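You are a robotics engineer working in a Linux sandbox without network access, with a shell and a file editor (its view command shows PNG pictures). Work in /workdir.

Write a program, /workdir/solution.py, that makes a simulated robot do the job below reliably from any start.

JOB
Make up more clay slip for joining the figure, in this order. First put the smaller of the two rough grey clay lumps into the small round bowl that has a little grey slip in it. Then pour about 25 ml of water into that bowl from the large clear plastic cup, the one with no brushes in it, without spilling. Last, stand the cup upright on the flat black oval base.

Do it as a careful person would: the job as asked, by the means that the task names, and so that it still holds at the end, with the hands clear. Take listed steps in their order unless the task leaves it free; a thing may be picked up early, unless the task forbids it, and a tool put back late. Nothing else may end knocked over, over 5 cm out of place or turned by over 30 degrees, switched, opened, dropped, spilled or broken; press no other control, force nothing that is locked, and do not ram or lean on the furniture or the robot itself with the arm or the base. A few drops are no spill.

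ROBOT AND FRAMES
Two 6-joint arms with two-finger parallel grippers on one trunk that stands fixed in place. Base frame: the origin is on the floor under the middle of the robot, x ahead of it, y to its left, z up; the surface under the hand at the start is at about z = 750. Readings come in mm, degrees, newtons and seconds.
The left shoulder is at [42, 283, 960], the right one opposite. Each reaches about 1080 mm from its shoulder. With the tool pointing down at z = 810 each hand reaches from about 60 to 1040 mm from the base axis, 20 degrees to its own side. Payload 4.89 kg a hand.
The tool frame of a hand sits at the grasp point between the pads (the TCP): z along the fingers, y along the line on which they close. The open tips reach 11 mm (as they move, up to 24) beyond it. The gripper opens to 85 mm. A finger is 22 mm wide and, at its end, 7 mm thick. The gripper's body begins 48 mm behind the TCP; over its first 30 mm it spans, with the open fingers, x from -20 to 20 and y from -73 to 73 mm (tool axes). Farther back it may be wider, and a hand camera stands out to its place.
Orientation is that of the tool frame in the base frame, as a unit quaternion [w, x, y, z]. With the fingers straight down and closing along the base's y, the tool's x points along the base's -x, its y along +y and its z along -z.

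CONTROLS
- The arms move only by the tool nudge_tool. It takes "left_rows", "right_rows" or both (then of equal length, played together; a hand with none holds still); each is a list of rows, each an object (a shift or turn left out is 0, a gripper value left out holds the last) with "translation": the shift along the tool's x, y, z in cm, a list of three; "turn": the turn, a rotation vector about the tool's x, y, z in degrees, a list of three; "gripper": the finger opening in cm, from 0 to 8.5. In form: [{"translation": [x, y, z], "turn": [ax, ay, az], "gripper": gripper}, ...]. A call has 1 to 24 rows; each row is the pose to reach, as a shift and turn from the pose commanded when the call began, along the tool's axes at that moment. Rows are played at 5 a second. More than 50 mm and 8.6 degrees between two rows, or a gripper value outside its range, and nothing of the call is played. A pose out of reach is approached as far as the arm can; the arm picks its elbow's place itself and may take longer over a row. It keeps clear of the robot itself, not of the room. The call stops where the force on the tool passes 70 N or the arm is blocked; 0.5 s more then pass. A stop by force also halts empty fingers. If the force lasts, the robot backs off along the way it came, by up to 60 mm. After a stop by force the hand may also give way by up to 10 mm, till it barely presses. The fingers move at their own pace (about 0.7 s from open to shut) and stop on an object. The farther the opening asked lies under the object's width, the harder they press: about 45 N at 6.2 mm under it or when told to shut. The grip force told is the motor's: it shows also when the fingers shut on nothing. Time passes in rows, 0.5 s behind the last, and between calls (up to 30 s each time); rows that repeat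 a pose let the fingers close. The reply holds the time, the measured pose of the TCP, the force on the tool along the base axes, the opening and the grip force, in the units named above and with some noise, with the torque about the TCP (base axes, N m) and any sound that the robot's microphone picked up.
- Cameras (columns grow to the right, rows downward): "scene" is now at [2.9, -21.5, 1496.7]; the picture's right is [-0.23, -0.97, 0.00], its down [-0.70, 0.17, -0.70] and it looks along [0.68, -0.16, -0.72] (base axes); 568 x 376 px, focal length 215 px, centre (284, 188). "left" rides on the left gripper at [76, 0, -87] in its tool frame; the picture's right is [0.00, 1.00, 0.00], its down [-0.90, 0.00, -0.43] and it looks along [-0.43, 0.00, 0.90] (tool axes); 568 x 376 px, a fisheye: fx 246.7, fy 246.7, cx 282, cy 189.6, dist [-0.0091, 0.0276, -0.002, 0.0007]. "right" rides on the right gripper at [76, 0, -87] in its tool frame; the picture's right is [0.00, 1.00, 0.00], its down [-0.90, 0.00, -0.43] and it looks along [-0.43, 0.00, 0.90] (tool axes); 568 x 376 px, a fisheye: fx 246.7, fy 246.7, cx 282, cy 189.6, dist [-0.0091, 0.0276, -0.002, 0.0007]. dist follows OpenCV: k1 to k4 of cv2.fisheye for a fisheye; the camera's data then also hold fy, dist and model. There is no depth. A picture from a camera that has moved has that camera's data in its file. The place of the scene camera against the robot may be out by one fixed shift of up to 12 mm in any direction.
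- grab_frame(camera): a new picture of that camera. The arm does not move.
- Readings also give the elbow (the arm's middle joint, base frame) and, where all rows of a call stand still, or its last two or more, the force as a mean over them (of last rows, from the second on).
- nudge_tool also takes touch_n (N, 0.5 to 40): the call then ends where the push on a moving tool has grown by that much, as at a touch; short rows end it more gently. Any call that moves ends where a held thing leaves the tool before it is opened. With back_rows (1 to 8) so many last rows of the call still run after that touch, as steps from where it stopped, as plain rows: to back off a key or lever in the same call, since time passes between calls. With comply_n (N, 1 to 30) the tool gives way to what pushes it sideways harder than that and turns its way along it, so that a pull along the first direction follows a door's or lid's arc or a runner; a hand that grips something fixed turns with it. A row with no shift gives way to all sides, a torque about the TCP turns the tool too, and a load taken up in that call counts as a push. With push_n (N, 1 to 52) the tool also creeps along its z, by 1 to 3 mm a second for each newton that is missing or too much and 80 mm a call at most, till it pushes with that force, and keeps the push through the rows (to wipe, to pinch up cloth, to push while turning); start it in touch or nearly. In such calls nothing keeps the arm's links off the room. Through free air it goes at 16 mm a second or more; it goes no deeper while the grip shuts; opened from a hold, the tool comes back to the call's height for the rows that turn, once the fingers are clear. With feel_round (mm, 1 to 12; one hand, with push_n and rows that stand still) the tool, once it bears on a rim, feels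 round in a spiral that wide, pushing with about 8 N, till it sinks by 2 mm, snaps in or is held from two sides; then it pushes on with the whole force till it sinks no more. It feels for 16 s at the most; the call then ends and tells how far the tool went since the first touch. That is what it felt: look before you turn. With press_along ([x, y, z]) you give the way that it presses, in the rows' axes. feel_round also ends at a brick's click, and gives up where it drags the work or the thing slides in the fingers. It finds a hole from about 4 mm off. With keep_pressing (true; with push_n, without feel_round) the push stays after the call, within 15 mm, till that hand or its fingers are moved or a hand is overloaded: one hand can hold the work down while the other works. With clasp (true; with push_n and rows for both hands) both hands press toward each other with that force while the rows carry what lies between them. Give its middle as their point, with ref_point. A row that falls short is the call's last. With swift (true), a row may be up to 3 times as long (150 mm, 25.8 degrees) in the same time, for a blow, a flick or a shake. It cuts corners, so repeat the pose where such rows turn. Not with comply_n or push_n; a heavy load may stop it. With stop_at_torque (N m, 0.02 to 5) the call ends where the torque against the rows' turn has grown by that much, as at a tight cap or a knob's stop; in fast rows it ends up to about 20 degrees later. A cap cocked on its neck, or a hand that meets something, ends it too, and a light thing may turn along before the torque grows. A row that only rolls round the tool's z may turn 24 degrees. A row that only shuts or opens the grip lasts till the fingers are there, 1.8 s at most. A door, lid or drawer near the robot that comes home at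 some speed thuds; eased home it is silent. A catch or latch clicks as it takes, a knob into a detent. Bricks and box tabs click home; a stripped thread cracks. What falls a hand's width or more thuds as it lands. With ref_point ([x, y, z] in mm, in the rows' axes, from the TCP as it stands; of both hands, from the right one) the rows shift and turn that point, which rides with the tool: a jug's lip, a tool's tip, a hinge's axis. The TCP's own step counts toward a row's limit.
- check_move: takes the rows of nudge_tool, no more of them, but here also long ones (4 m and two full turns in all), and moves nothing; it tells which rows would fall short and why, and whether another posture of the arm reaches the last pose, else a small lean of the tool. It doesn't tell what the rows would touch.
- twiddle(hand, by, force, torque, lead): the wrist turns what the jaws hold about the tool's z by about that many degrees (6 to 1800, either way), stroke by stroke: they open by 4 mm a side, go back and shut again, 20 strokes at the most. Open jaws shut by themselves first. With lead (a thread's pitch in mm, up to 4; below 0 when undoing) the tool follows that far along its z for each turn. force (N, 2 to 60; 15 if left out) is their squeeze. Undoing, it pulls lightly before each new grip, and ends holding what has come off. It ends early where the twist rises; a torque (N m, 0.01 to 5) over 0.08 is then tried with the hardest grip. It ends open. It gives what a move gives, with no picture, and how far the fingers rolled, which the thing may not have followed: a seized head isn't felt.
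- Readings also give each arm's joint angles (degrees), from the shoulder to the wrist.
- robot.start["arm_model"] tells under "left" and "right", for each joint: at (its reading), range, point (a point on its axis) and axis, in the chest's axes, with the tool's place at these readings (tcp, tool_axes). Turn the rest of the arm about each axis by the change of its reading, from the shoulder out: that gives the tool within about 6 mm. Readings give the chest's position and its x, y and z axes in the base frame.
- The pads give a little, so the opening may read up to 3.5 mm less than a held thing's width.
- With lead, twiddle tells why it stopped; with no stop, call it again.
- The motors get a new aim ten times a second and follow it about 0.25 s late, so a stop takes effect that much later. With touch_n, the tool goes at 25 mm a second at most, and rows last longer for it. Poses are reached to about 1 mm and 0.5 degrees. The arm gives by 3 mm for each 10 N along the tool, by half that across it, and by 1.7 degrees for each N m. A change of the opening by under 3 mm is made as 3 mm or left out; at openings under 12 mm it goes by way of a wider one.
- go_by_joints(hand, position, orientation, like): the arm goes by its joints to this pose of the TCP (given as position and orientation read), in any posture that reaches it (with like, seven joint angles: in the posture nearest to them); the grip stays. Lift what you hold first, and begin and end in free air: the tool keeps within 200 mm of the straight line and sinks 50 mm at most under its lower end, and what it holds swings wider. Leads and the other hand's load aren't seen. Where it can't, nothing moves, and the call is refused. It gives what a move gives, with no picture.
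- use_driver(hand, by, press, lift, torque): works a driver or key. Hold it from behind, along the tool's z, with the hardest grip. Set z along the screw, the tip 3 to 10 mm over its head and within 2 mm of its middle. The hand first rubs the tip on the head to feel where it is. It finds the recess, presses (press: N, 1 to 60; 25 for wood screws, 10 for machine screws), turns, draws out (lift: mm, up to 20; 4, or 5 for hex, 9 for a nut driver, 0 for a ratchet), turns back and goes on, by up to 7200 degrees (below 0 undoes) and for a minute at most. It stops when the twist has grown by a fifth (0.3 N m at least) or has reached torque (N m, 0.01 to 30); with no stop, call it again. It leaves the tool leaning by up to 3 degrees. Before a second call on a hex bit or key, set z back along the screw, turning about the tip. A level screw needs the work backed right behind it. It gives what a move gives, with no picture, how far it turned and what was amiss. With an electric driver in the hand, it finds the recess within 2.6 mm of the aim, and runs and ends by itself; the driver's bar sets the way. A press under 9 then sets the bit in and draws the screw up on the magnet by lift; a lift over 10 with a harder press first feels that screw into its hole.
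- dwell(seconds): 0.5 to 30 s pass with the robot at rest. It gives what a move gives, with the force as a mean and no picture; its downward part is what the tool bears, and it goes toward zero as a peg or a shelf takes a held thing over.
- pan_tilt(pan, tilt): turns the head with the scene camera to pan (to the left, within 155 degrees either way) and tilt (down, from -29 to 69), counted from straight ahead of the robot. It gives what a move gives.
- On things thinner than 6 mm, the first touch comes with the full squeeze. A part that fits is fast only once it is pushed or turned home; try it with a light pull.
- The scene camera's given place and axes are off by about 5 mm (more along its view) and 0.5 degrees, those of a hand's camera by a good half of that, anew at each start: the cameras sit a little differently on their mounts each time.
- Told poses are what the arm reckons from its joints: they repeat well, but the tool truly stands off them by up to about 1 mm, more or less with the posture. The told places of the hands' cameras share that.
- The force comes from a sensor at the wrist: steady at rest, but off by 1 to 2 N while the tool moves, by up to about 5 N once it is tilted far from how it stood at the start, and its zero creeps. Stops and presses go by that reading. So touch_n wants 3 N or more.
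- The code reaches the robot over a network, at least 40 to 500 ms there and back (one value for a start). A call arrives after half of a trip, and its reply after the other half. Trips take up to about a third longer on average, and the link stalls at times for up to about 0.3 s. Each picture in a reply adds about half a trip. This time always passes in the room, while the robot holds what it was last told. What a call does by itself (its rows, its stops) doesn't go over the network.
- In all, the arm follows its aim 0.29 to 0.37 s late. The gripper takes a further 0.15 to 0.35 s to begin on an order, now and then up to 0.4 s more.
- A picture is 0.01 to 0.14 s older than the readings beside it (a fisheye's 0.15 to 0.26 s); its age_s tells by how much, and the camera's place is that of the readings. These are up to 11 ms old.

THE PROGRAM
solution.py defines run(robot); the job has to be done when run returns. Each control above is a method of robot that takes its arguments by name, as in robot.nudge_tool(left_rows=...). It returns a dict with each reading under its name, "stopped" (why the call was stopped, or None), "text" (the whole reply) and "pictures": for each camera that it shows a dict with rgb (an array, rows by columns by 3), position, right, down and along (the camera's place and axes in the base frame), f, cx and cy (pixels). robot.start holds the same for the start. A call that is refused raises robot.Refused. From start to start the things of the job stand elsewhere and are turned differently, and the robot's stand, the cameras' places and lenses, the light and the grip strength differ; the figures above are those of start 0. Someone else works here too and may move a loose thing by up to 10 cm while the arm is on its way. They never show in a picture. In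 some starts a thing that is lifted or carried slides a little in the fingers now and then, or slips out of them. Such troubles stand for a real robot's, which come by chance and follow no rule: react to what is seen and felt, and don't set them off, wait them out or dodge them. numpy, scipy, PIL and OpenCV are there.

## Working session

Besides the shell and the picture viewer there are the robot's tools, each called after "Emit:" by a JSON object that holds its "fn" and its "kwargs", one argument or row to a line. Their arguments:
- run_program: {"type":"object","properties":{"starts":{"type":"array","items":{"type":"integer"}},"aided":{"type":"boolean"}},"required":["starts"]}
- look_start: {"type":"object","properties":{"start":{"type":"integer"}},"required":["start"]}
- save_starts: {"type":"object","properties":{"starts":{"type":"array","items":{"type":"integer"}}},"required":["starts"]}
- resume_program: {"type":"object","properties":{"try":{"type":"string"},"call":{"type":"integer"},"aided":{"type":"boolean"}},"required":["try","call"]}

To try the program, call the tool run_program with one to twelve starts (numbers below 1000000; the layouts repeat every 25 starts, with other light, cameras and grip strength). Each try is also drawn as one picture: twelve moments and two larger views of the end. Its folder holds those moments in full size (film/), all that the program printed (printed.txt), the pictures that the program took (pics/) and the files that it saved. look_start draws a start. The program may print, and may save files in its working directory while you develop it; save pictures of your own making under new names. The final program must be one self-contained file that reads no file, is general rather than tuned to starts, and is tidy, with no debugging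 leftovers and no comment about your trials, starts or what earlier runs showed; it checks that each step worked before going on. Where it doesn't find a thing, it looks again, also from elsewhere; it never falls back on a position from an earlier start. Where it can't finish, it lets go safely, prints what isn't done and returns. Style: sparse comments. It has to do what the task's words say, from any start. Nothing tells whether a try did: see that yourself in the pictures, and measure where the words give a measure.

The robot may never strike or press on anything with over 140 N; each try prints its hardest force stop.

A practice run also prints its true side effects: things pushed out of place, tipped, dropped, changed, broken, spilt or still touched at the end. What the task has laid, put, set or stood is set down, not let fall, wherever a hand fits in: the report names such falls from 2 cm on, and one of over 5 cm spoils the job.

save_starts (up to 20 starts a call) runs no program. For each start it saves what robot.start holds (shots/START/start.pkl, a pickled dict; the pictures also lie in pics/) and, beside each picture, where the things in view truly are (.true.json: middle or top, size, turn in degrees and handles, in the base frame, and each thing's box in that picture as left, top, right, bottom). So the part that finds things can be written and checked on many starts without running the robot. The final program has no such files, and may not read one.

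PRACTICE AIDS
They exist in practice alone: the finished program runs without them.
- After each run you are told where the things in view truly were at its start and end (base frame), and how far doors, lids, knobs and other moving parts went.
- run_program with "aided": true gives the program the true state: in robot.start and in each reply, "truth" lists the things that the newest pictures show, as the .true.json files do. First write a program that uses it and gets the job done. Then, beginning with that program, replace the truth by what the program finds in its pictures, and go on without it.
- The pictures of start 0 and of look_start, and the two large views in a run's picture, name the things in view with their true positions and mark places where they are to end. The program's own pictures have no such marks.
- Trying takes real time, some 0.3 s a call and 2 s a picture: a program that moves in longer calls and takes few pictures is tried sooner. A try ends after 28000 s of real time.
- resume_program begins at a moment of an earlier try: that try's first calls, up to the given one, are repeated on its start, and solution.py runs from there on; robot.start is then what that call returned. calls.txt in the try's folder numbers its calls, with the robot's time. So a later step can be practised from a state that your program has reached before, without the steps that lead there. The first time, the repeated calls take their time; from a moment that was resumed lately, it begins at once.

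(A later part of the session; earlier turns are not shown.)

```bash
cd /workdir && cat src/55_cupjob.py
```

```text
    # ------------------------------------------------------------ holding the cup

    def set_hold(self, foot, axes):
        """Notes how the cup sits in the hand, given its pose in the tool's axes. Returns its balls."""
        self.hold, balls = (foot, axes), cup_balls()
        return np.c_[foot + balls[:, :3] @ axes.T, balls[:, 3]]

    def held_pose(self, p, r):
        return p + r @ self.hold[0], r @ self.hold[1]

    def upright(self, foot, azimuth):
        """The hand's pose that holds the cup upright with its foot here."""
        r = spin(UP * azimuth) @ self.hold[1].T
        return foot - r @ self.hold[0], r

    def least_margin(self, hand, poses, tool=None):
        return self.rig.margins(hand, *map(np.array, zip(*poses)), tool).min()

    @staticmethod
    def way_out(p, r):
        """The poses by which the fingers leave the cup along its wall."""
        return [(p - back * r[:, 2], r) for back in WAY_OUT]

    def plan_grasp(self, foot, shunned):
        """The hand and azimuth with most room to take the cup, pour from it and stand it."""
        loaded, options = np.vstack([hand_balls(5), self.set_hold(*PINCH)]), []
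        for hand in HANDS:
            later = self.plan_stand(hand, self.base, loaded)[0]
            if not self.enough_water():
                later = min(later, self.plan_pour(hand, loaded)[0])
            natural = bearing(foot - self.rig.arms[hand].base)
            for azimuth in natural + np.arange(-150, 151, 10):
                p, r = self.upright(foot, azimuth)
                poses = self.way_out(p, r) + [(p + up * UP, r) for up in (80, 160)]
                room = min(self.least_margin(hand, poses, hand_balls(PINCH_OPEN)), 30) - abs(azimuth - natural) / 30
                room -= sum(8 * max(0, 1 - norm(heading(azimuth) - heading(a))) for a in shunned)
                options.append((room + min(later - 5, 0) - norm(foot - self.rig.arms[hand].base) / 50, hand, azimuth))
        rating, hand, azimuth = max(options)
        print("grasp", round(rating, 1), hand, round(azimuth), np.round(max(o for o in options if o[1] != hand)[::2]))  # dbg
        if rating < -25:
            raise Halt("no room to take the cup and pour from it")
        return hand, azimuth

    def reach_cup(self, hand, foot, azimuth):
        """Brings the fingers down on both sides of the wall. Returns the cup's foot, or None."""
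        rig = self.rig
        rig.travel(hand, *self.way_out(*self.upright(foot, azimuth))[-1])
        rig.grip(hand, PINCH_OPEN)
        for leg in (3, 2, 0):
            poses = self.way_out(*self.upright(foot, azimuth))
            touched = rig.slide(hand, *poses[leg], **({"touch_n": 4} if leg < 3 else {}))
            view = rig.look(hand).unmasked()
            seen, _, share = fit_cup(view, foot, np.eye(3), (foot, np.eye(3)), [3, 3, 0.3, 0.05, 0.05])
            print("reach", leg, bool(touched), seen - foot, round(share, 2), standing(view, seen))  # dbg
            if touched or share < 0.55 or norm(seen - foot) > (4, 4, 6, 12)[leg]:
                rig.slide(hand, *poses[-1], step=8)
                return None
            foot = at_height(seen, foot[2])
        return foot

    def lift_cup(self, hand, foot):
        """Pinches the wall and lifts the cup. False if there was no wall between the fingers."""
        rig = self.rig
        rig.grip(hand, 0)
        p, r = rig.pose(hand)
        print("pinch", rig.width(hand), rig.squeeze(hand))  # dbg
        if not rig.holding(hand) or rig.width(hand) > 12:
            return False
        rig.load[hand] = self.set_hold(PINCH[0] + r.T @ UP * (foot - p - r @ PINCH[0])[2], PINCH[1])
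        self.hand, self.seat = hand, self.hold
        view = rig.look(hand).unmasked()
        self.rings = rings_as_seen(view, *self.held_pose(*view.hand_pose()))
        rig.slide(hand, p + UP * 20, r, step=4)
        self.watch_cup()
        rig.slide(hand, p + UP * 150, r)
        self.watch_cup()
        return True

    def take_cup(self):
        shunned = []
        for _ in range(6):
            near, self.cup = self.cup, self.scout.seek("clear cup", find_cup, self.cup)
            for spot in (near, self.cup):
                self.room.mark(spot, CUP_RING + 10, TABLE)
            if norm((self.cup - near)[:2]) > 8:
                shunned = []
            foot = at_height(self.cup, BASE_TOP if norm((self.cup - self.base)[:2]) < BASE_RADIUS else TABLE)
            hand, azimuth = self.plan_grasp(foot, shunned)
            foot = self.reach_cup(hand, foot, azimuth)
            if foot is not None:
                if self.lift_cup(hand, foot):
                    return
                self.open_on_cup(hand)
            shunned.append(azimuth)
        raise Halt("the cup could not be taken")

    def open_on_cup(self, hand):
        rig = self.rig
        self.cup = at_height(self.held_pose(*rig.pose(hand))[0], TABLE + CUP_HEIGHT)
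        rig.grip(hand, PINCH_OPEN)
        rig.load[hand], self.hand = np.zeros((0, 4)), None
        rig.slide(hand, *self.way_out(*rig.pose(hand))[-1], step=8)

    def watch_cup(self):
        """Looks how the cup sits in the fingers now. Returns the picture."""
        rig, hand = self.rig, self.hand
        if not rig.holding(hand):
            raise Dropped("the cup slipped out of the fingers")
        view, fits = rig.look(hand), []
        whole, (p, r) = view.unmasked(), view.hand_pose()
        for spread in (2.0, 5.0, 9.0):
            pose = self.held_pose(p, r)
            for scale in (spread, 1.5):
                *pose, share = fit_cup(whole, *pose, (p, r), scale * np.array([0.4, 0.1, 1, 0.05, 0.7]), self.rings)
            fits.append((share, *pose))
            if share > 0.68:
                break
        share, foot, axes = max(fits, key=lambda fit: fit[0])
        hold = (foot - p) @ r, r.T @ axes
        print("  watch", len(fits), round(share, 2), (hold[0] + 95 * hold[1][:, 2]).round(1), (hold[1][:, 2] * 57.3).round(1)[:2], round(hold_change(hold, self.hold), 1), rig.width(hand), rig.squeeze(hand))  # dbg
        if share > 0.55 and hold_change(hold, self.hold) > 3.5:
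            rig.load[hand] = self.set_hold(*hold)
        return view

    def has_slid(self):
        return hold_change(self.hold, self.seat) > SLIDE

    def carry_cup(self, p, r):
        self.rig.travel(self.hand, p, r, step=25, turn=6)

    def look_past_cup(self, name, finder, near, then):
        """Finds a thing near where it was, with the cup held beside it and the wrist turned for what follows."""
        rig, hand = self.rig, self.hand

        def joints(pose):
            return rig.arms[hand].solve(pose[0][None], pose[1][None])[0]

        for height in (130, 190, 250):
            poses = [self.upright(at_height(near, TABLE + height) + 45 * heading(a) + 140 * heading(a + 90), a)
                     for a in range(0, 360, 20)]
            poses = [pose for pose in poses if self.least_margin(hand, [pose]) > 20]
            poses.sort(key=lambda pose: norm(joints(pose) - joints(then)))
            for pose in list(itertools.islice((pose for pose in poses[::3] if rig.route(hand, *pose)), 2)):
                self.carry_cup(*pose)
                found = finder([self.watch_cup()], near, 130)
                print("past", name, near, found)  # dbg
                if found is not None:
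                    return found
        raise Halt(f"the {name} was not found again")

    # ------------------------------------------------------------ pouring

    def pouring_pose(self, plan, tilt):
        """The cup tipped over its far lip. That is past the bowl's middle, as water runs back along the wall."""
        azimuth, side, lift = plan
        way, (p, r) = heading(azimuth + side), self.upright(np.zeros(3), azimuth)
        tipped = spin(np.cross(UP, way) * tilt)
        ahead = np.interp(tilt, [64, 74], [26, 18])
        above = np.interp(tilt, [25, 45, 58, 70, 80], [115, 62, 24, 14, 10]) + lift
        lip = at_height(self.bowl + way * ahead, BOWL_TOP + above)
        return lip + tipped @ (p - way * CUP_RING - UP * CUP_HEIGHT), tipped @ r

    def plan_pour(self, hand, tool=None):
        natural, options = bearing(self.bowl - self.rig.arms[hand].base), []
        for turn, side in itertools.product(range(-170, 171, 5), (75, 90)):
            for lift in range(28, -1, -4):
                plan = natural + turn, side, lift
                room = self.least_margin(hand, [self.pouring_pose(plan, t) for t in (34, 45, 58, 66, 74)], tool)
                options.append((min(room, 4) + min(room, 12) / 8 - abs(90 - side) / 15 - lift / 4 + 5, plan))
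                if room < 4:
                    break
        return max(options)

    def tip(self, plan, start, end, step, **options):
        tilts = np.linspace(start, end, int(abs(end - start) / step) + 2)[1:]
        return self.rig.move(self.hand, *zip(*[self.pouring_pose(plan, t) for t in tilts]), **options)

    def go_to_bowl(self):
        """Looks where the bowl is now and brings the cup over it, tipped part way. Returns the plan."""
        near, then = self.bowl, self.pouring_pose(self.plan_pour(self.hand)[1], READING_TILT)
        self.bowl = self.look_past_cup("slip bowl", find_bowl, near, then)
        self.room.mark(near, BOWL_RING + 5, TABLE)
        self.room.mark(self.bowl, BOWL_RING + 3, BOWL_TOP)
        rating, plan = self.plan_pour(self.hand)
        print("pour plan", rating, plan)  # dbg
        if rating < -10:
            raise Halt("no room to pour")
        self.beside = self.rig.pose(self.hand)
        self.carry_cup(*self.pouring_pose(plan, READING_TILT))
        return plan

    def measure_water(self, plan):
        """Millilitres in the cup (None if unclear), and whether the bowl was seen in its place."""
        readings, in_place = [], False
        for more in (0, 6, 3, 9, -3):
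            self.rig.slide(self.hand, *self.pouring_pose(plan, READING_TILT + more), settle=6)
            view = self.watch_cup()
            volume, clear = read_water(view.unmasked(), *self.held_pose(*view.hand_pose()))
            bowl = find_bowl([view], self.bowl, 30)
            print("water", more, round(volume, 1), round(clear, 2), bowl, self.bowl)  # dbg
            if bowl is not None:
                in_place = norm((bowl - self.bowl)[:2]) < 6
            if clear > 0.3:
                readings.append(volume)
            if self.has_slid() or len(readings) >= 2 and np.diff(np.sort(readings)).min() < 1.2:
                break
        return np.median(readings) if readings else None, in_place

    def pour_to(self, plan, tilt):
        """Tips the cup this far and back. Returns the tilt that it really reached."""
        now = READING_TILT
        for end, step in ((tilt - 6, 1.5), (tilt - 1.2, 0.26), (tilt, 0.26)):
            if self.tip(plan, now, end, step):
                break
            now = end
            print("tilt", end, self.cup_tilt())  # dbg
        else:
            self.rig.wait(3.5)
            self.rig.look(self.hand)  # dbg
        reached = self.cup_tilt()
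        self.tip(plan, reached, READING_TILT, 3)
        return reached

    def cup_tilt(self):
        return np.degrees(np.arccos(self.held_pose(*self.rig.pose(self.hand))[1][2, 2]))

    def enough_water(self):
        return self.poured > WATER - 3

    def pour_water(self):
        """Pours in stages, and learns from each how far the cup has to be tipped."""
        plan, tilt, sure = self.go_to_bowl(), None, False
        for _ in range(10):
            (left, in_place), before = self.measure_water(plan), self.poured
            if left is None:
                break
            self.full = self.full or left
            self.poured = self.full - left
            print("POUR full", round(self.full, 1), "poured", round(self.poured, 1), "tilt", tilt and round(tilt, 2), "extra", tilt and round(tilt - tilt_holding(left), 1))  # dbg
            if tilt is not None:
                self.extra = tilt - tilt_holding(left) + (0 if self.poured > before + 2 else 0.3)
            if self.enough_water() or self.has_slid():
                break
            if in_place or sure:
                aim = WATER if self.poured > 3 else 0.55 * WATER
                tilt, sure = self.pour_to(plan, tilt_holding(self.full - aim) + self.extra), False
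            else:
                self.carry_cup(*self.beside)
                near, plan, tilt = self.bowl, self.go_to_bowl(), None
                sure = norm((self.bowl - near)[:2]) < 5
        self.carry_cup(*self.beside)

    # ------------------------------------------------------------ standing the cup

    def plan_stand(self, hand, foot, tool=None):
        natural, options = bearing(foot - self.rig.arms[hand].base), []
        for turn in range(-150, 151, 15):
            p, r = self.upright(foot, natural + turn)
            room = min(self.least_margin(hand, self.way_out(p, r), hand_balls(PINCH_OPEN)),
                       self.least_margin(hand, [(p + up * UP, r) for up in (35, 120)], tool), 25)
            options.append((room - 2 * norm((r - self.rig.pose(hand)[1])[:, 0]), natural + turn))
        return max(options)

    def set_cup_down(self, foot):
        rig, hand = self.rig, self.hand
        rating, azimuth = self.plan_stand(hand, foot)
        print("stand", foot, rating, azimuth)  # dbg
        if rating < -3:
            raise Halt("no room to stand the cup")
        self.carry_cup(*self.upright(foot + 45 * UP, azimuth))
        self.watch_cup()
        rig.slide(hand, *self.upright(foot + 14 * UP, azimuth), step=6)
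        touched = rig.slide(hand, *self.upright(foot - 10 * UP, azimuth), step=1.5, touch_n=3.5)
        print("down", bool(touched), self.held_pose(*rig.pose(hand))[0] - foot, rig.state[hand + "_contact_force"], rig.squeeze(hand))  # dbg
        self.open_on_cup(hand)
        view = rig.look(hand).unmasked(); seen, _, share = fit_cup(view, foot, np.eye(3), (foot, np.eye(3)), [3, 3, 0.3, 0.05, 0.05]); print("left", seen - foot, share, standing(view, seen))  # dbg

    def put_cup_aside(self):
        """Stands the cup on the nearest bare wood where the hand has room."""
        here = self.rig.pose(self.hand)[0]
        spots = sorted((spot for spot in self.scout.bare if norm(spot - self.base) > 190),
                       key=lambda spot: norm(spot - here))
        if not spots:
            raise Halt("no bare spot to put the cup down")
        self.set_cup_down(max(spots[:24:2], key=lambda spot: min(self.plan_stand(self.hand, spot)[0], 15)))

    def stand_cup(self):
        """Stands the cup on the base and looks whether it is there."""
        scout = self.scout
        self.base = self.look_past_cup("oval base", find_base, self.base, self.rig.pose(self.hand))
        self.set_cup_down(self.base)
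        views = scout.look_round(self.cup)
        cup, base = find_cup(views, self.cup, 150), find_base(views, self.cup, 40, least=0.35)
        print("END", self.base, cup, base)  # dbg
        self.cup = scout.seek("clear cup", find_cup, self.cup) if cup is None else cup
        if base is None:
            base = find_base(views, self.base, 160)
        self.base = self.base if base is None else base
        return norm((self.cup - self.base)[:2]) < 12 and self.cup[2] > BASE_TOP + CUP_HEIGHT - 4.5

    def use_cup(self):
        for _ in range(5):
            try:
                self.take_cup()
                if not self.enough_water():
                    save(self, "c")  # dbg
                    self.pour_water()
                    save(self, "d")  # dbg
                if not self.enough_water():
                    self.put_cup_aside()
                elif self.stand_cup():
                    return
            except Dropped:
                print("STOP dropped")  # dbg
                self.open_on_cup(self.hand)
        raise Halt("the work with the cup failed time and again")

    def let_go(self):
        """Sets down whatever a hand still holds."""
        rig = self.rig
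        if self.hand:
            self.put_cup_aside()
        for hand in HANDS:
            if len(rig.load[hand]):
                rig.travel(hand, at_height(self.lump.middle, PLATE_TOP + 70), rig.pose(hand)[1])
                rig.slide(hand, rig.pose(hand)[0] - 50 * UP, step=4, touch_n=3.5)
                self.drop_back(hand)


def run(robot):
    robot = Rec(robot)  # dbg
    job = Job(robot)
    undone = ["the small lump into the bowl", "25 ml of water into the bowl", "the cup onto the base"]
    try:
        job.get_bearings()
        save(job, "a")  # dbg
        job.put_lump_in_bowl()
        save(job, "b")  # dbg
        undone.pop(0)
        job.use_cup()
        print(f"Done: the lump and {job.poured:.0f} ml of water are in the bowl, the cup is on the base.")
    except (Halt, robot.Refused) as trouble:
        if job.enough_water():
            undone.pop(0)
        print(f"Not done: {'; '.join(undone)} ({trouble}).")
        print(__import__("traceback").format_exc())  # dbg
        try:
            job.let_go()
        except (Halt, robot.Refused) as trouble:
            print(f"Not done: setting down what the hand holds ({trouble}).")
```

```bash
cd /workdir && cat src/20_room.py src/30_arm.py
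```

```text
# ---------------------------------------------------------------- the room, from stereo

def match_features(a, b):
    """Rays (in each camera's axes) of the features that two pictures share."""
    for view in (a, b):
        if not hasattr(view, "features"):
            grey = view.rgb.mean(2).astype(np.uint8)
            spots, marks = cv2.SIFT_create(1800, contrastThreshold=0.015).detectAndCompute(
                grey, cv2.erode(view.free, np.ones((7, 7))).astype(np.uint8))
            view.features = view.rays(np.array([s.pt for s in spots]).reshape(-1, 2) - 0.25), marks
    if min(len(a.features[0]), len(b.features[0])) < 2:
        return a, b, np.zeros((0, 3)), np.zeros((0, 3))
    found = cv2.BFMatcher().knnMatch(a.features[1], b.features[1], k=2)
    index = np.array([(m.queryIdx, m.trainIdx) for m, n in found if m.distance < 0.78 * n.distance],
                     int).reshape(-1, 2)
    rays = a.features[0][index[:, 0]], b.features[0][index[:, 1]]
    keep = np.abs(ray_miss((a, b, *rays))) < 2.0
    return a, b, rays[0][keep], rays[1][keep]


def ray_miss(pair, mount=None):
    """Degrees by which matched rays miss one another."""
    (pa, ra), (pb, rb) = pair[0].pose(mount), pair[1].pose(mount)
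    da, db, line = pair[2] @ ra.T, pair[3] @ rb.T, unit(pb - pa)
    na, nb = np.cross(line, da), np.cross(line, db)
    return np.degrees((na * db).sum(-1) / (np.hypot(norm(na), norm(nb)) + 1e-9))


def meeting_points(pair, mount=None):
    (pa, ra), (pb, rb) = pair[0].pose(mount), pair[1].pose(mount)
    da, db = pair[2] @ ra.T, pair[3] @ rb.T
    n = np.cross(da, db)
    along = (np.cross(pb - pa, db) * n).sum(-1) / (norm(n) ** 2 + 1e-12)
    return pa + da * along[:, None], (norm(n) > 0.06) & (along > 120)


def triangulate(pair):
    points, good = meeting_points(pair)
    return points[good & (np.abs(ray_miss(pair)) < 0.4)]


def calibrate(mount, pairs):
    """Corrects a hand camera's mount so that the rays of its pictures meet, and on the table top."""
    pairs = [p for p in pairs if len(p[2]) >= 20]
    if len(pairs) < 3:
        return

    def misses(x, on_table):
        soft = [0.15 * np.arcsinh(ray_miss(p, x) / 0.15) for p in pairs]
        heights = [np.mean(meeting_points(p, x)[0][:, 2]) - TABLE for p in on_table]
        return np.concatenate([np.tanh(s / 0.2) * 8 / np.sqrt(len(s)) for s in soft]
                              + [np.arcsinh(heights), x[:3] / 2.5, x[3:] / 0.3])

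    on_table = []
    for _ in range(2):
        mount[:] = least_squares(misses, mount, x_scale=[1, 1, 1, 0.1, 0.1, 0.1], max_nfev=25,
                                 args=(on_table,)).x
        on_table = []
        for pair in pairs:
            z = meeting_points(pair)[0][:, 2]
            low = np.abs(z - TABLE) < 10
            if low.sum() >= 25:
                level = np.abs(z - np.median(z[low])) < 3
                on_table.append((*pair[:2], pair[2][level], pair[3][level]))


def find_walls(points):
    """Upright planes with nothing behind them, as (normal toward the robot, offset)."""
    points = points[np.unique(np.round(points / 30), axis=0, return_index=True)[1]]
    rest = points[(np.abs(points[:, 2] - TABLE) > 20) & (points[:, 2] > 150)]
    walls, rng = [], np.random.default_rng(0)
    while len(rest) >= 12 and len(walls) < 3:
        a, b = rest[rng.integers(len(rest), size=(2, 2500))]
        normals = unit(np.cross(a - b, UP))
        normals *= -np.sign((normals * a).sum(1))[:, None]
        offsets = (normals * a).sum(1)
        near = np.abs(rest @ normals.T - offsets) < 8
        votes = near.sum(0) - 2 * (points @ normals.T - offsets < -25).sum(0)
        votes[(near & (rest[:, 2:] > TABLE + 100)).sum(0) < 4] = 0
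        votes[norm((a - b)[:, :2]) < 150] = 0
        if votes.max() < 9:
            break
        on = rest[near[:, votes.argmax()]]
        middle = at_height(on.mean(0), 0)
        normal = np.append(np.linalg.svd(on[:, :2] - middle[:2], full_matrices=False)[2][1], 0)
        normal *= -np.sign(normal @ middle)
        walls.append((normal, normal @ middle))
        rest = rest[(rest - middle) @ normal > 45]
    return walls


def stereo_points(a, b):
    """Dense points above the table from two pictures that look down on it."""
    cell, half, shifts = 1.6, 480, 112
    pa, pb = a.place, b.place
    span = norm(pb - pa)
    ex = (pb - pa) / span
    ez = unit(ex * ex[2] - UP)
    depth = (pa[2] - TABLE + 25) / -ez[2]
    u, v = np.meshgrid(np.arange(-half - shifts * cell, half, cell) + span / 2,
                       np.arange(-half, half, cell))
    plane = pa + depth * ez + u[..., None] * ex + v[..., None] * np.cross(ez, ex)
    images, seen = [], []
    for view in (a, b):
        light = view.light
        detail = light - blur(light, 5)
        detail /= np.sqrt(blur(detail * detail, 5)) + 0.025
        image, free = view.lay(np.clip(128 + 45 * detail, 0, 255).astype(np.uint8), plane)
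        images.append(image)
        seen.append(ndimage.binary_erosion(free, iterations=3))
    matcher = cv2.StereoSGBM_create(0, shifts, 5, P1=300, P2=2400, disp12MaxDiff=1, preFilterCap=63,
                                    uniquenessRatio=12, speckleWindowSize=50, speckleRange=1,
                                    mode=cv2.STEREO_SGBM_MODE_HH)
    shift = matcher.compute(*images) / 16.0
    rows, columns = np.nonzero((shift > 1) & seen[0])
    shift = shift[rows, columns]
    both = seen[1][rows, np.maximum(columns - shift.astype(int), 0)]
    return (pa + (plane[rows, columns] - pa) * (span / (span + shift * cell))[:, None])[both]


def clouds_from(views):
    return [stereo_points(a, b) for a, b in itertools.combinations(views, 2)
            if a.mount is b.mount and 85 < norm(a.place - b.place) < 200]


class Room:
    """What stands on the table, as a map of heights, and the walls."""
    CELL = 5.0

    def __init__(self):
        self.walls = []
        self.heights = None

    def add(self, centre, clouds):
        """Takes in what at least three of these clouds agree on."""
        shape = (300, 300, 52)
        if self.heights is None:
            self.corner, self.heights = at_height(centre - 750, TABLE), np.full(shape[:2], TABLE)
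        votes = np.zeros(shape, np.uint8)
        for cloud in clouds:
            index = np.round((cloud - self.corner) / self.CELL).astype(int)
            index = index[((index >= 0) & (index < shape)).all(1)]
            filled = np.zeros(shape, np.uint8)
            filled[tuple(index.T)] = 1
            votes += ndimage.maximum_filter(filled, (1, 1, 3))
        solid = votes >= 3
        labels, _ = ndimage.label(solid, np.ones((3, 3, 3)))
        solid &= (np.bincount(labels.ravel()) >= 14)[labels]
        top = (solid * np.arange(shape[2])).max(2)
        self.heights, self.field = np.maximum(self.heights, TABLE + self.CELL * (top - 1)), None

    def ground(self, points):
        index = np.moveaxis((points - self.corner)[..., :2] / self.CELL, -1, 0)
        return ndimage.map_coordinates(ndimage.maximum_filter(self.heights, 3), index, order=0, cval=TABLE)

    def mark(self, centre, radius, z):
        """Sets a round patch of the map to this height."""
        cells = np.indices(self.heights.shape).transpose(1, 2, 0) * self.CELL + self.corner[:2]
        self.heights[norm(cells - centre[:2]) < radius] = z
        self.field = None

    def clearance(self, points):
        gap = points[..., 2] - TABLE
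        for normal, offset in self.walls:
            gap = np.minimum(gap, points @ normal - offset - 12)
        if self.heights is not None:
            if self.field is None:
                empty = self.heights[..., None] < TABLE + self.CELL * np.arange(60) - 1
                self.field = ndimage.distance_transform_edt(empty, self.CELL).astype(np.float32)
            index = np.moveaxis((points - self.corner) / self.CELL, -1, 0)
            gap = np.minimum(gap, ndimage.map_coordinates(self.field, index, order=1, cval=999.0))
        return gap


# ---------------------------------------------------------------- the arms

def tip_reach(width):
    return np.interp(width, [0, 20, 40, 55, 70, 85], [24.5, 24.1, 22.4, 19.7, 16.4, 11.0])


def hand_balls(width):
    """Balls (x, y, z, radius) that cover the hand, in the tool's axes."""
    tip, half = tip_reach(width), width / 2
    finger = [(6, half + 3, tip - 6, 7), (-6, half + 3, tip - 6, 7), (0, half + 5, tip - 20, 13),
              (0, half + 11, tip - 38, 17), (0, 23 + 0.8 * half, tip - 56, 22),
              (0, 27 + 0.6 * half, -68, 24), (0, 16, -74, 29), (-43, 8, -88, 13), (-42, 7, -106, 13)]
    body = [(0, 0, -105, 40), (0, 0, -135, 41), (82, 0, -100, 24), (54, 0, -114, 15)]
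    return np.array(finger + [(x, -y, z, r) for x, y, z, r in finger] + body, float)


class Arm:
    """Kinematics of one arm. The left one is worked out as the mirror image of the right."""
    UPPER, FORE, SIDE, WRIST, TOOL = 425.0, 392.0, 134.0, 100.0, 242.0

    def __init__(self, model, hand, chest):
        self.mirror = np.array([1.0, 1.0 if hand == "right" else -1.0, 1.0])
        self.base = np.array(model["point"][0]) + chest
        self.low, self.high = np.array(model["range"])[[0, 1, 3, 4, 5, 6]].T

    def solve(self, P, R):
        """Joint angles for these poses, with the elbow up."""
        w = (P - self.base - self.TOOL * R[..., 2]) * self.mirror
        q1 = np.arctan2(w[:, 1], w[:, 0]) - np.arcsin(np.minimum(self.SIDE / norm(w[:, :2]), 1))
        c, s = np.cos(q1), np.sin(q1)
        (wu, _, wz), (zu, zv, zz), (xu, xv, xz) = (
            (c * v[:, 0] + s * v[:, 1], c * v[:, 1] - s * v[:, 0], v[:, 2])
            for v in (w, R[..., 2] * self.mirror, R[..., 0] * self.mirror))
        q5, a = np.arccos(np.clip(zv, -1, 1)), np.arctan2(-zu, -zz)
        u, z = wu - self.WRIST * np.cos(a), wz + self.WRIST * np.sin(a)
        bend = (u * u + z * z - self.UPPER ** 2 - self.FORE ** 2) / (2 * self.UPPER * self.FORE)
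        q3 = np.arccos(np.clip(bend, -1, 1))
        q2 = np.arctan2(u, z) - np.arctan2(self.FORE * np.sin(q3), self.UPPER + self.FORE * np.cos(q3))
        q4 = (q2 + q3 - a + 1.33) % (2 * np.pi) - 1.33
        q6 = np.arctan2(np.sin(q5) * xv + np.cos(q5) * (np.sin(a) * xu + np.cos(a) * xz),
                        np.sin(a) * xz - np.cos(a) * xu)
        return np.degrees(np.stack([q1, q2, q3, q4, q5, q6], -1))

    def slack(self, Q):
        """Degrees left to the nearest joint limit or singular posture."""
        limits = np.minimum(Q - self.low, self.high - Q).min(-1)
        return np.min([limits - 4, Q[:, 2] - 16, 72 - np.abs(Q[:, 4] - 90)], 0)

    def balls(self, Q, tool):
        """Centres (pose, ball, 3) and radii of balls that cover the arm and the tool's balls."""
        q1, q2, q3, q4, q5, q6 = np.radians(Q).T[..., None]
        out, side = heading(Q[:, 0]), heading(Q[:, 0] + 90)
        a = q2 + q3 - q4
        elbow = self.UPPER * (np.sin(q2) * out + np.cos(q2) * UP)
        wrist = elbow + self.FORE * (np.sin(q2 + q3) * out + np.cos(q2 + q3) * UP)
        e, g = np.cos(a) * out - np.sin(a) * UP, np.sin(a) * out + np.cos(a) * UP
        z = np.cos(q5) * side - np.sin(q5) * g
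        x = np.sin(q6) * (np.sin(q5) * side + np.cos(q5) * g) - np.cos(q6) * e
        knee = wrist + self.SIDE * side
        hub = knee + self.WRIST * e
        links = [(0 * out - 130 * UP, 0 * out, 66, 3), (70 * side, 145 * side, 66, 2),
                 (138 * side, elbow + 138 * side, 58, 8), (elbow + 160 * side, elbow + 15 * side, 63, 4),
                 (elbow + 7 * side, wrist + 7 * side, 46, 9), (wrist - 14 * side, knee, 44, 5),
                 (knee - 16 * e, hub, 43, 4), (hub - 16 * z, hub + 80 * z, 43, 4)]
        centres = np.stack([p + t * (q - p) for p, q, _, n in links for t in np.linspace(0, 1, n)], 1)
        radii = np.array([r for _, _, r, n in links for _ in range(n)], float)
        x, z = x * self.mirror, z * self.mirror
        axes = np.stack([x, np.cross(z, x), z], 1)
        held = (hub * self.mirror + self.TOOL * z)[:, None] + tool[:, :3] @ axes
        return (np.concatenate([centres * self.mirror, held], 1) + self.base,
                np.concatenate([radii, tool[:, 3]]))

    def between(self, a, b):
        """Poses from a to b with all joints turning evenly."""
        qa, qb = self.solve(*map(np.array, zip(a, b)))
        marks = self.balls(np.linspace(qa, qb, int(np.abs(qb - qa).max() / 25) + 2), np.eye(4, k=-1))[0]
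        return [(m[0], (m[1:] - m[0]).T) for m in marks[:, -4:]]

    def own_gap(self, centres, radii):
        """Clearance of the wrist and hand from the arm's own links and from the trunk."""
        def gap(a, b):
            d = norm(centres[:, a, None] - centres[:, None, b]) - radii[a, None] - radii[None, b]
            return d.min((1, 2))

        outer = centres[:, 26:] - at_height([15, 0], self.base[2] - 190)
        deck = norm(np.maximum(np.abs(outer) - [145, 560, 27], 0))
        mast = norm(outer[..., :2] + [115, 0]) - 30
        return np.min([gap(slice(0, 13), slice(29, None)), gap(slice(17, 28), slice(39, None)),
                       (np.minimum(deck, mast) - radii[26:]).min(1)], 0)


class Rig:
    """Moves the arms clear of the room and of each other, and takes pictures."""

    def __init__(self, robot):
        self.robot, self.state, self.room = robot, robot.start, Room()
        chest = np.array(self.state["chest position"])
        self.arms = {h: Arm(robot.start["arm_model"][h], h, chest) for h in HANDS}
        self.mounts = {camera: np.zeros(6) for camera in HANDS + ("scene",)}
        self.load = {h: np.zeros((0, 4)) for h in HANDS}
        # A hand camera's told place stands off from its hand's by a fixed shift.
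        self.offsets = {camera: np.zeros(3) for camera in self.mounts}
        for hand in set(HANDS) & set(robot.start["pictures"]):
            self.offsets[hand] = self.pose(hand)[0] - self.view(hand, robot.start["pictures"][hand]).hand_pose()[0]

    def pose(self, hand):
        w, x, y, z = self.state[hand + "_orientation"]
        return np.array(self.state[hand + "_position"]), Rotation.from_quat([x, y, z, w]).as_matrix()

    def joints(self, hand):
        return np.array(self.state[hand + "_joint angles"])[[0, 1, 3, 4, 5, 6]]

    def width(self, hand):
        return self.state[hand + "_gripper_width"]

    def squeeze(self, hand):
        return self.state[hand + "_grasp_force"]

    def tool(self, hand):
        return np.vstack([hand_balls(self.width(hand)), self.load[hand]])

    def body(self, hand):
        centres, radii = self.arms[hand].balls(self.joints(hand)[None], self.tool(hand))
        return centres[0], radii

    def view(self, camera, picture):
        (left, left_radii), (right, right_radii) = self.body("left"), self.body("right")
        picture = dict(picture, position=picture["position"] + self.offsets[camera])
        return View(picture, self.mounts[camera], np.vstack([left, right]), np.append(left_radii, right_radii))

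    def look(self, camera):
        return self.view(camera, self.robot.grab_frame(camera=camera)["pictures"][camera])

    def gaps(self, hand, Q, tool=None):
        """The least clearance (mm) at each of these postures."""
        arm = self.arms[hand]
        centres, radii = arm.balls(Q, self.tool(hand) if tool is None else tool)
        room = (self.room.clearance(centres[:, 7:]) - radii[7:]).min(1)
        return np.minimum(room, arm.own_gap(centres, radii))

    def margins(self, hand, P, R, tool=None):
        """The clearance along a path; below zero also where the arm cannot follow it."""
        Q = self.arms[hand].solve(P, R)
        slack = self.arms[hand].slack(Q)
        slack[1:][np.abs(np.diff(Q, axis=0)).max(1) > 90] = -99
        return np.minimum(self.gaps(hand, Q, tool), np.where(slack < 0, slack - 50, 15 + 2 * slack))

    def distance(self, hand, Q, others):
        """The least gap between this arm, in any of these postures, and other balls."""
        centres, radii = self.arms[hand].balls(Q, self.tool(hand))
        tree = cKDTree(np.reshape(others[0], (-1, 3)))
        far, index = tree.query(centres, k=6)
        return (far - others[1][index % len(others[1])] - radii[:, None]).min()

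    def play(self, hand, P, R, width=None, settle=1, **options):
        """Plays these poses as rows. Returns why the arm stopped early, or None."""
        poses = list(zip(P, R)) + [(P[-1], R[-1])] * settle
        for first in range(0, len(poses), 24):
            p0, r0 = self.pose(hand)
            rows = [{"translation": ((p - p0) @ r0 / 10).tolist(),
                     "turn": Rotation.from_matrix(r0.T @ r).as_rotvec(degrees=True).tolist()}
                    for p, r in poses[first:first + 24]]
            if width is not None:
                rows[0]["gripper"] = float(width) / 10
            self.state = self.robot.nudge_tool(**{hand + "_rows": rows}, **options)
            if self.state["stopped"]:
                return self.state["stopped"]
            (p, r), (p0, r0) = poses[first + len(rows) - 1], self.pose(hand)
            if norm(p - p0) > 8 or Rotation.from_matrix(r0.T @ r).magnitude() > np.radians(3):
                print("SHORT", hand, p - p0, self.state["text"][-400:])  # dbg
                return "it fell short"
        return None

    def move(self, hand, P, R, **options):
        self.make_way(hand, self.arms[hand].solve(np.array(P), np.array(R)))
        return self.play(hand, P, R, **options)

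    def slide(self, hand, p, r=None, step=12.0, turn=3.0, **options):
        """A short straight move that has been checked beforehand."""
        now = self.pose(hand)
        P, R = path_through([now, (p, now[1] if r is None else r)], step, turn)
        return self.move(hand, P[1:], R[1:], **options)

    def grip(self, hand, width):
        p, r = self.pose(hand)
        if self.play(hand, [p], [r], width, settle=4):
            self.wait(1.0)

    def holding(self, hand):
        for _ in range(2):
            if self.squeeze(hand) < 0.8:
                self.wait(0.7)
        return self.squeeze(hand) >= 0.8 and self.width(hand) > 1.5

    def wait(self, seconds):
        self.state = self.robot.dwell(seconds=seconds)

    def route(self, hand, p, r):
        """Poses that lead to (p, r), or None."""
        arm, (p0, r0), routes = self.arms[hand], self.pose(hand), [[]]
        for inward, height in itertools.product((0, 0.15, 0.35), (0, 170, 230, 330)):
            z = max(TABLE + height, p0[2], p[2])
            up, over = ((at_height(q + inward * (arm.base - q), z), axes) for q, axes in ((p0, r0), (p, r)))
            routes += [[up, over], arm.between(up, over)]
        best, most = None, 0
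        for via in routes:
            poses = [(p0, r0)] + via + [(p, r)]
            P, R = path_through(poses, 15)
            margins = self.margins(hand, P, R)
            # Close quarters are accepted only near the two ends.
            need = np.min([np.full(len(P), 25.0), margins[0] - 3 + 0.15 * norm(P - p0),
                           margins[-1] - 3 + 0.15 * norm(P - p)], 0)
            if margins[-1] > -3 and (margins >= need).all():
                return poses
            if margins[1:].min() > most:
                best, most = poses, margins[1:].min()
        return best

    def make_way(self, hand, Q):
        """Draws the other arm back if it is near where this one is going."""
        other = HANDS[1 - HANDS.index(hand)]
        arm = self.arms[other]
        swept, here = self.arms[hand].balls(Q, self.tool(hand)), self.body(hand)
        now = self.distance(other, self.joints(other)[None], swept)
        if now > 45:
            return
        spots = []
        for angle, reach, z in itertools.product((20, 0, -20, -40, -60), (300, 420), (340, 480)):
            direction = heading(angle) * arm.mirror
            p, r = at_height(arm.base + reach * direction, TABLE + z), downward(bearing(direction))
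            if self.margins(other, p[None], r[None])[0] > 25:
                gap = self.distance(other, arm.solve(p[None], r[None]), swept)
                spots.append((min(gap, 260) - 0.01 * z + 0.1 * angle, p, r))
        least = min(15, self.distance(other, self.joints(other)[None], here) - 2)
        for gap, p, r in sorted(spots, key=lambda spot: -spot[0]):
            poses = self.route(other, p, r) if gap > now + 5 else None
            if poses is not None:
                P, R = path_through(poses, 35, 7)
                if self.distance(other, arm.solve(P, R), here) > least:
                    self.play(other, P[1:], R[1:])
                    break
        if self.distance(other, self.joints(other)[None], swept) < 12:
            raise Halt("the arms are in each other's way")

    def travel(self, hand, p, r, step=35.0, turn=7.0):
        for _ in range(3):
            poses = self.route(hand, p, r)
            if poses is None:
                raise Halt(f"no clear way for the {hand} arm")
            P, R = path_through(poses, step, turn)
            stopped = self.move(hand, P[1:], R[1:])
            if not stopped or len(self.load[hand]) and not self.holding(hand):
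                return
        raise Halt(f"the {hand} arm did not get through: {stopped}")
```

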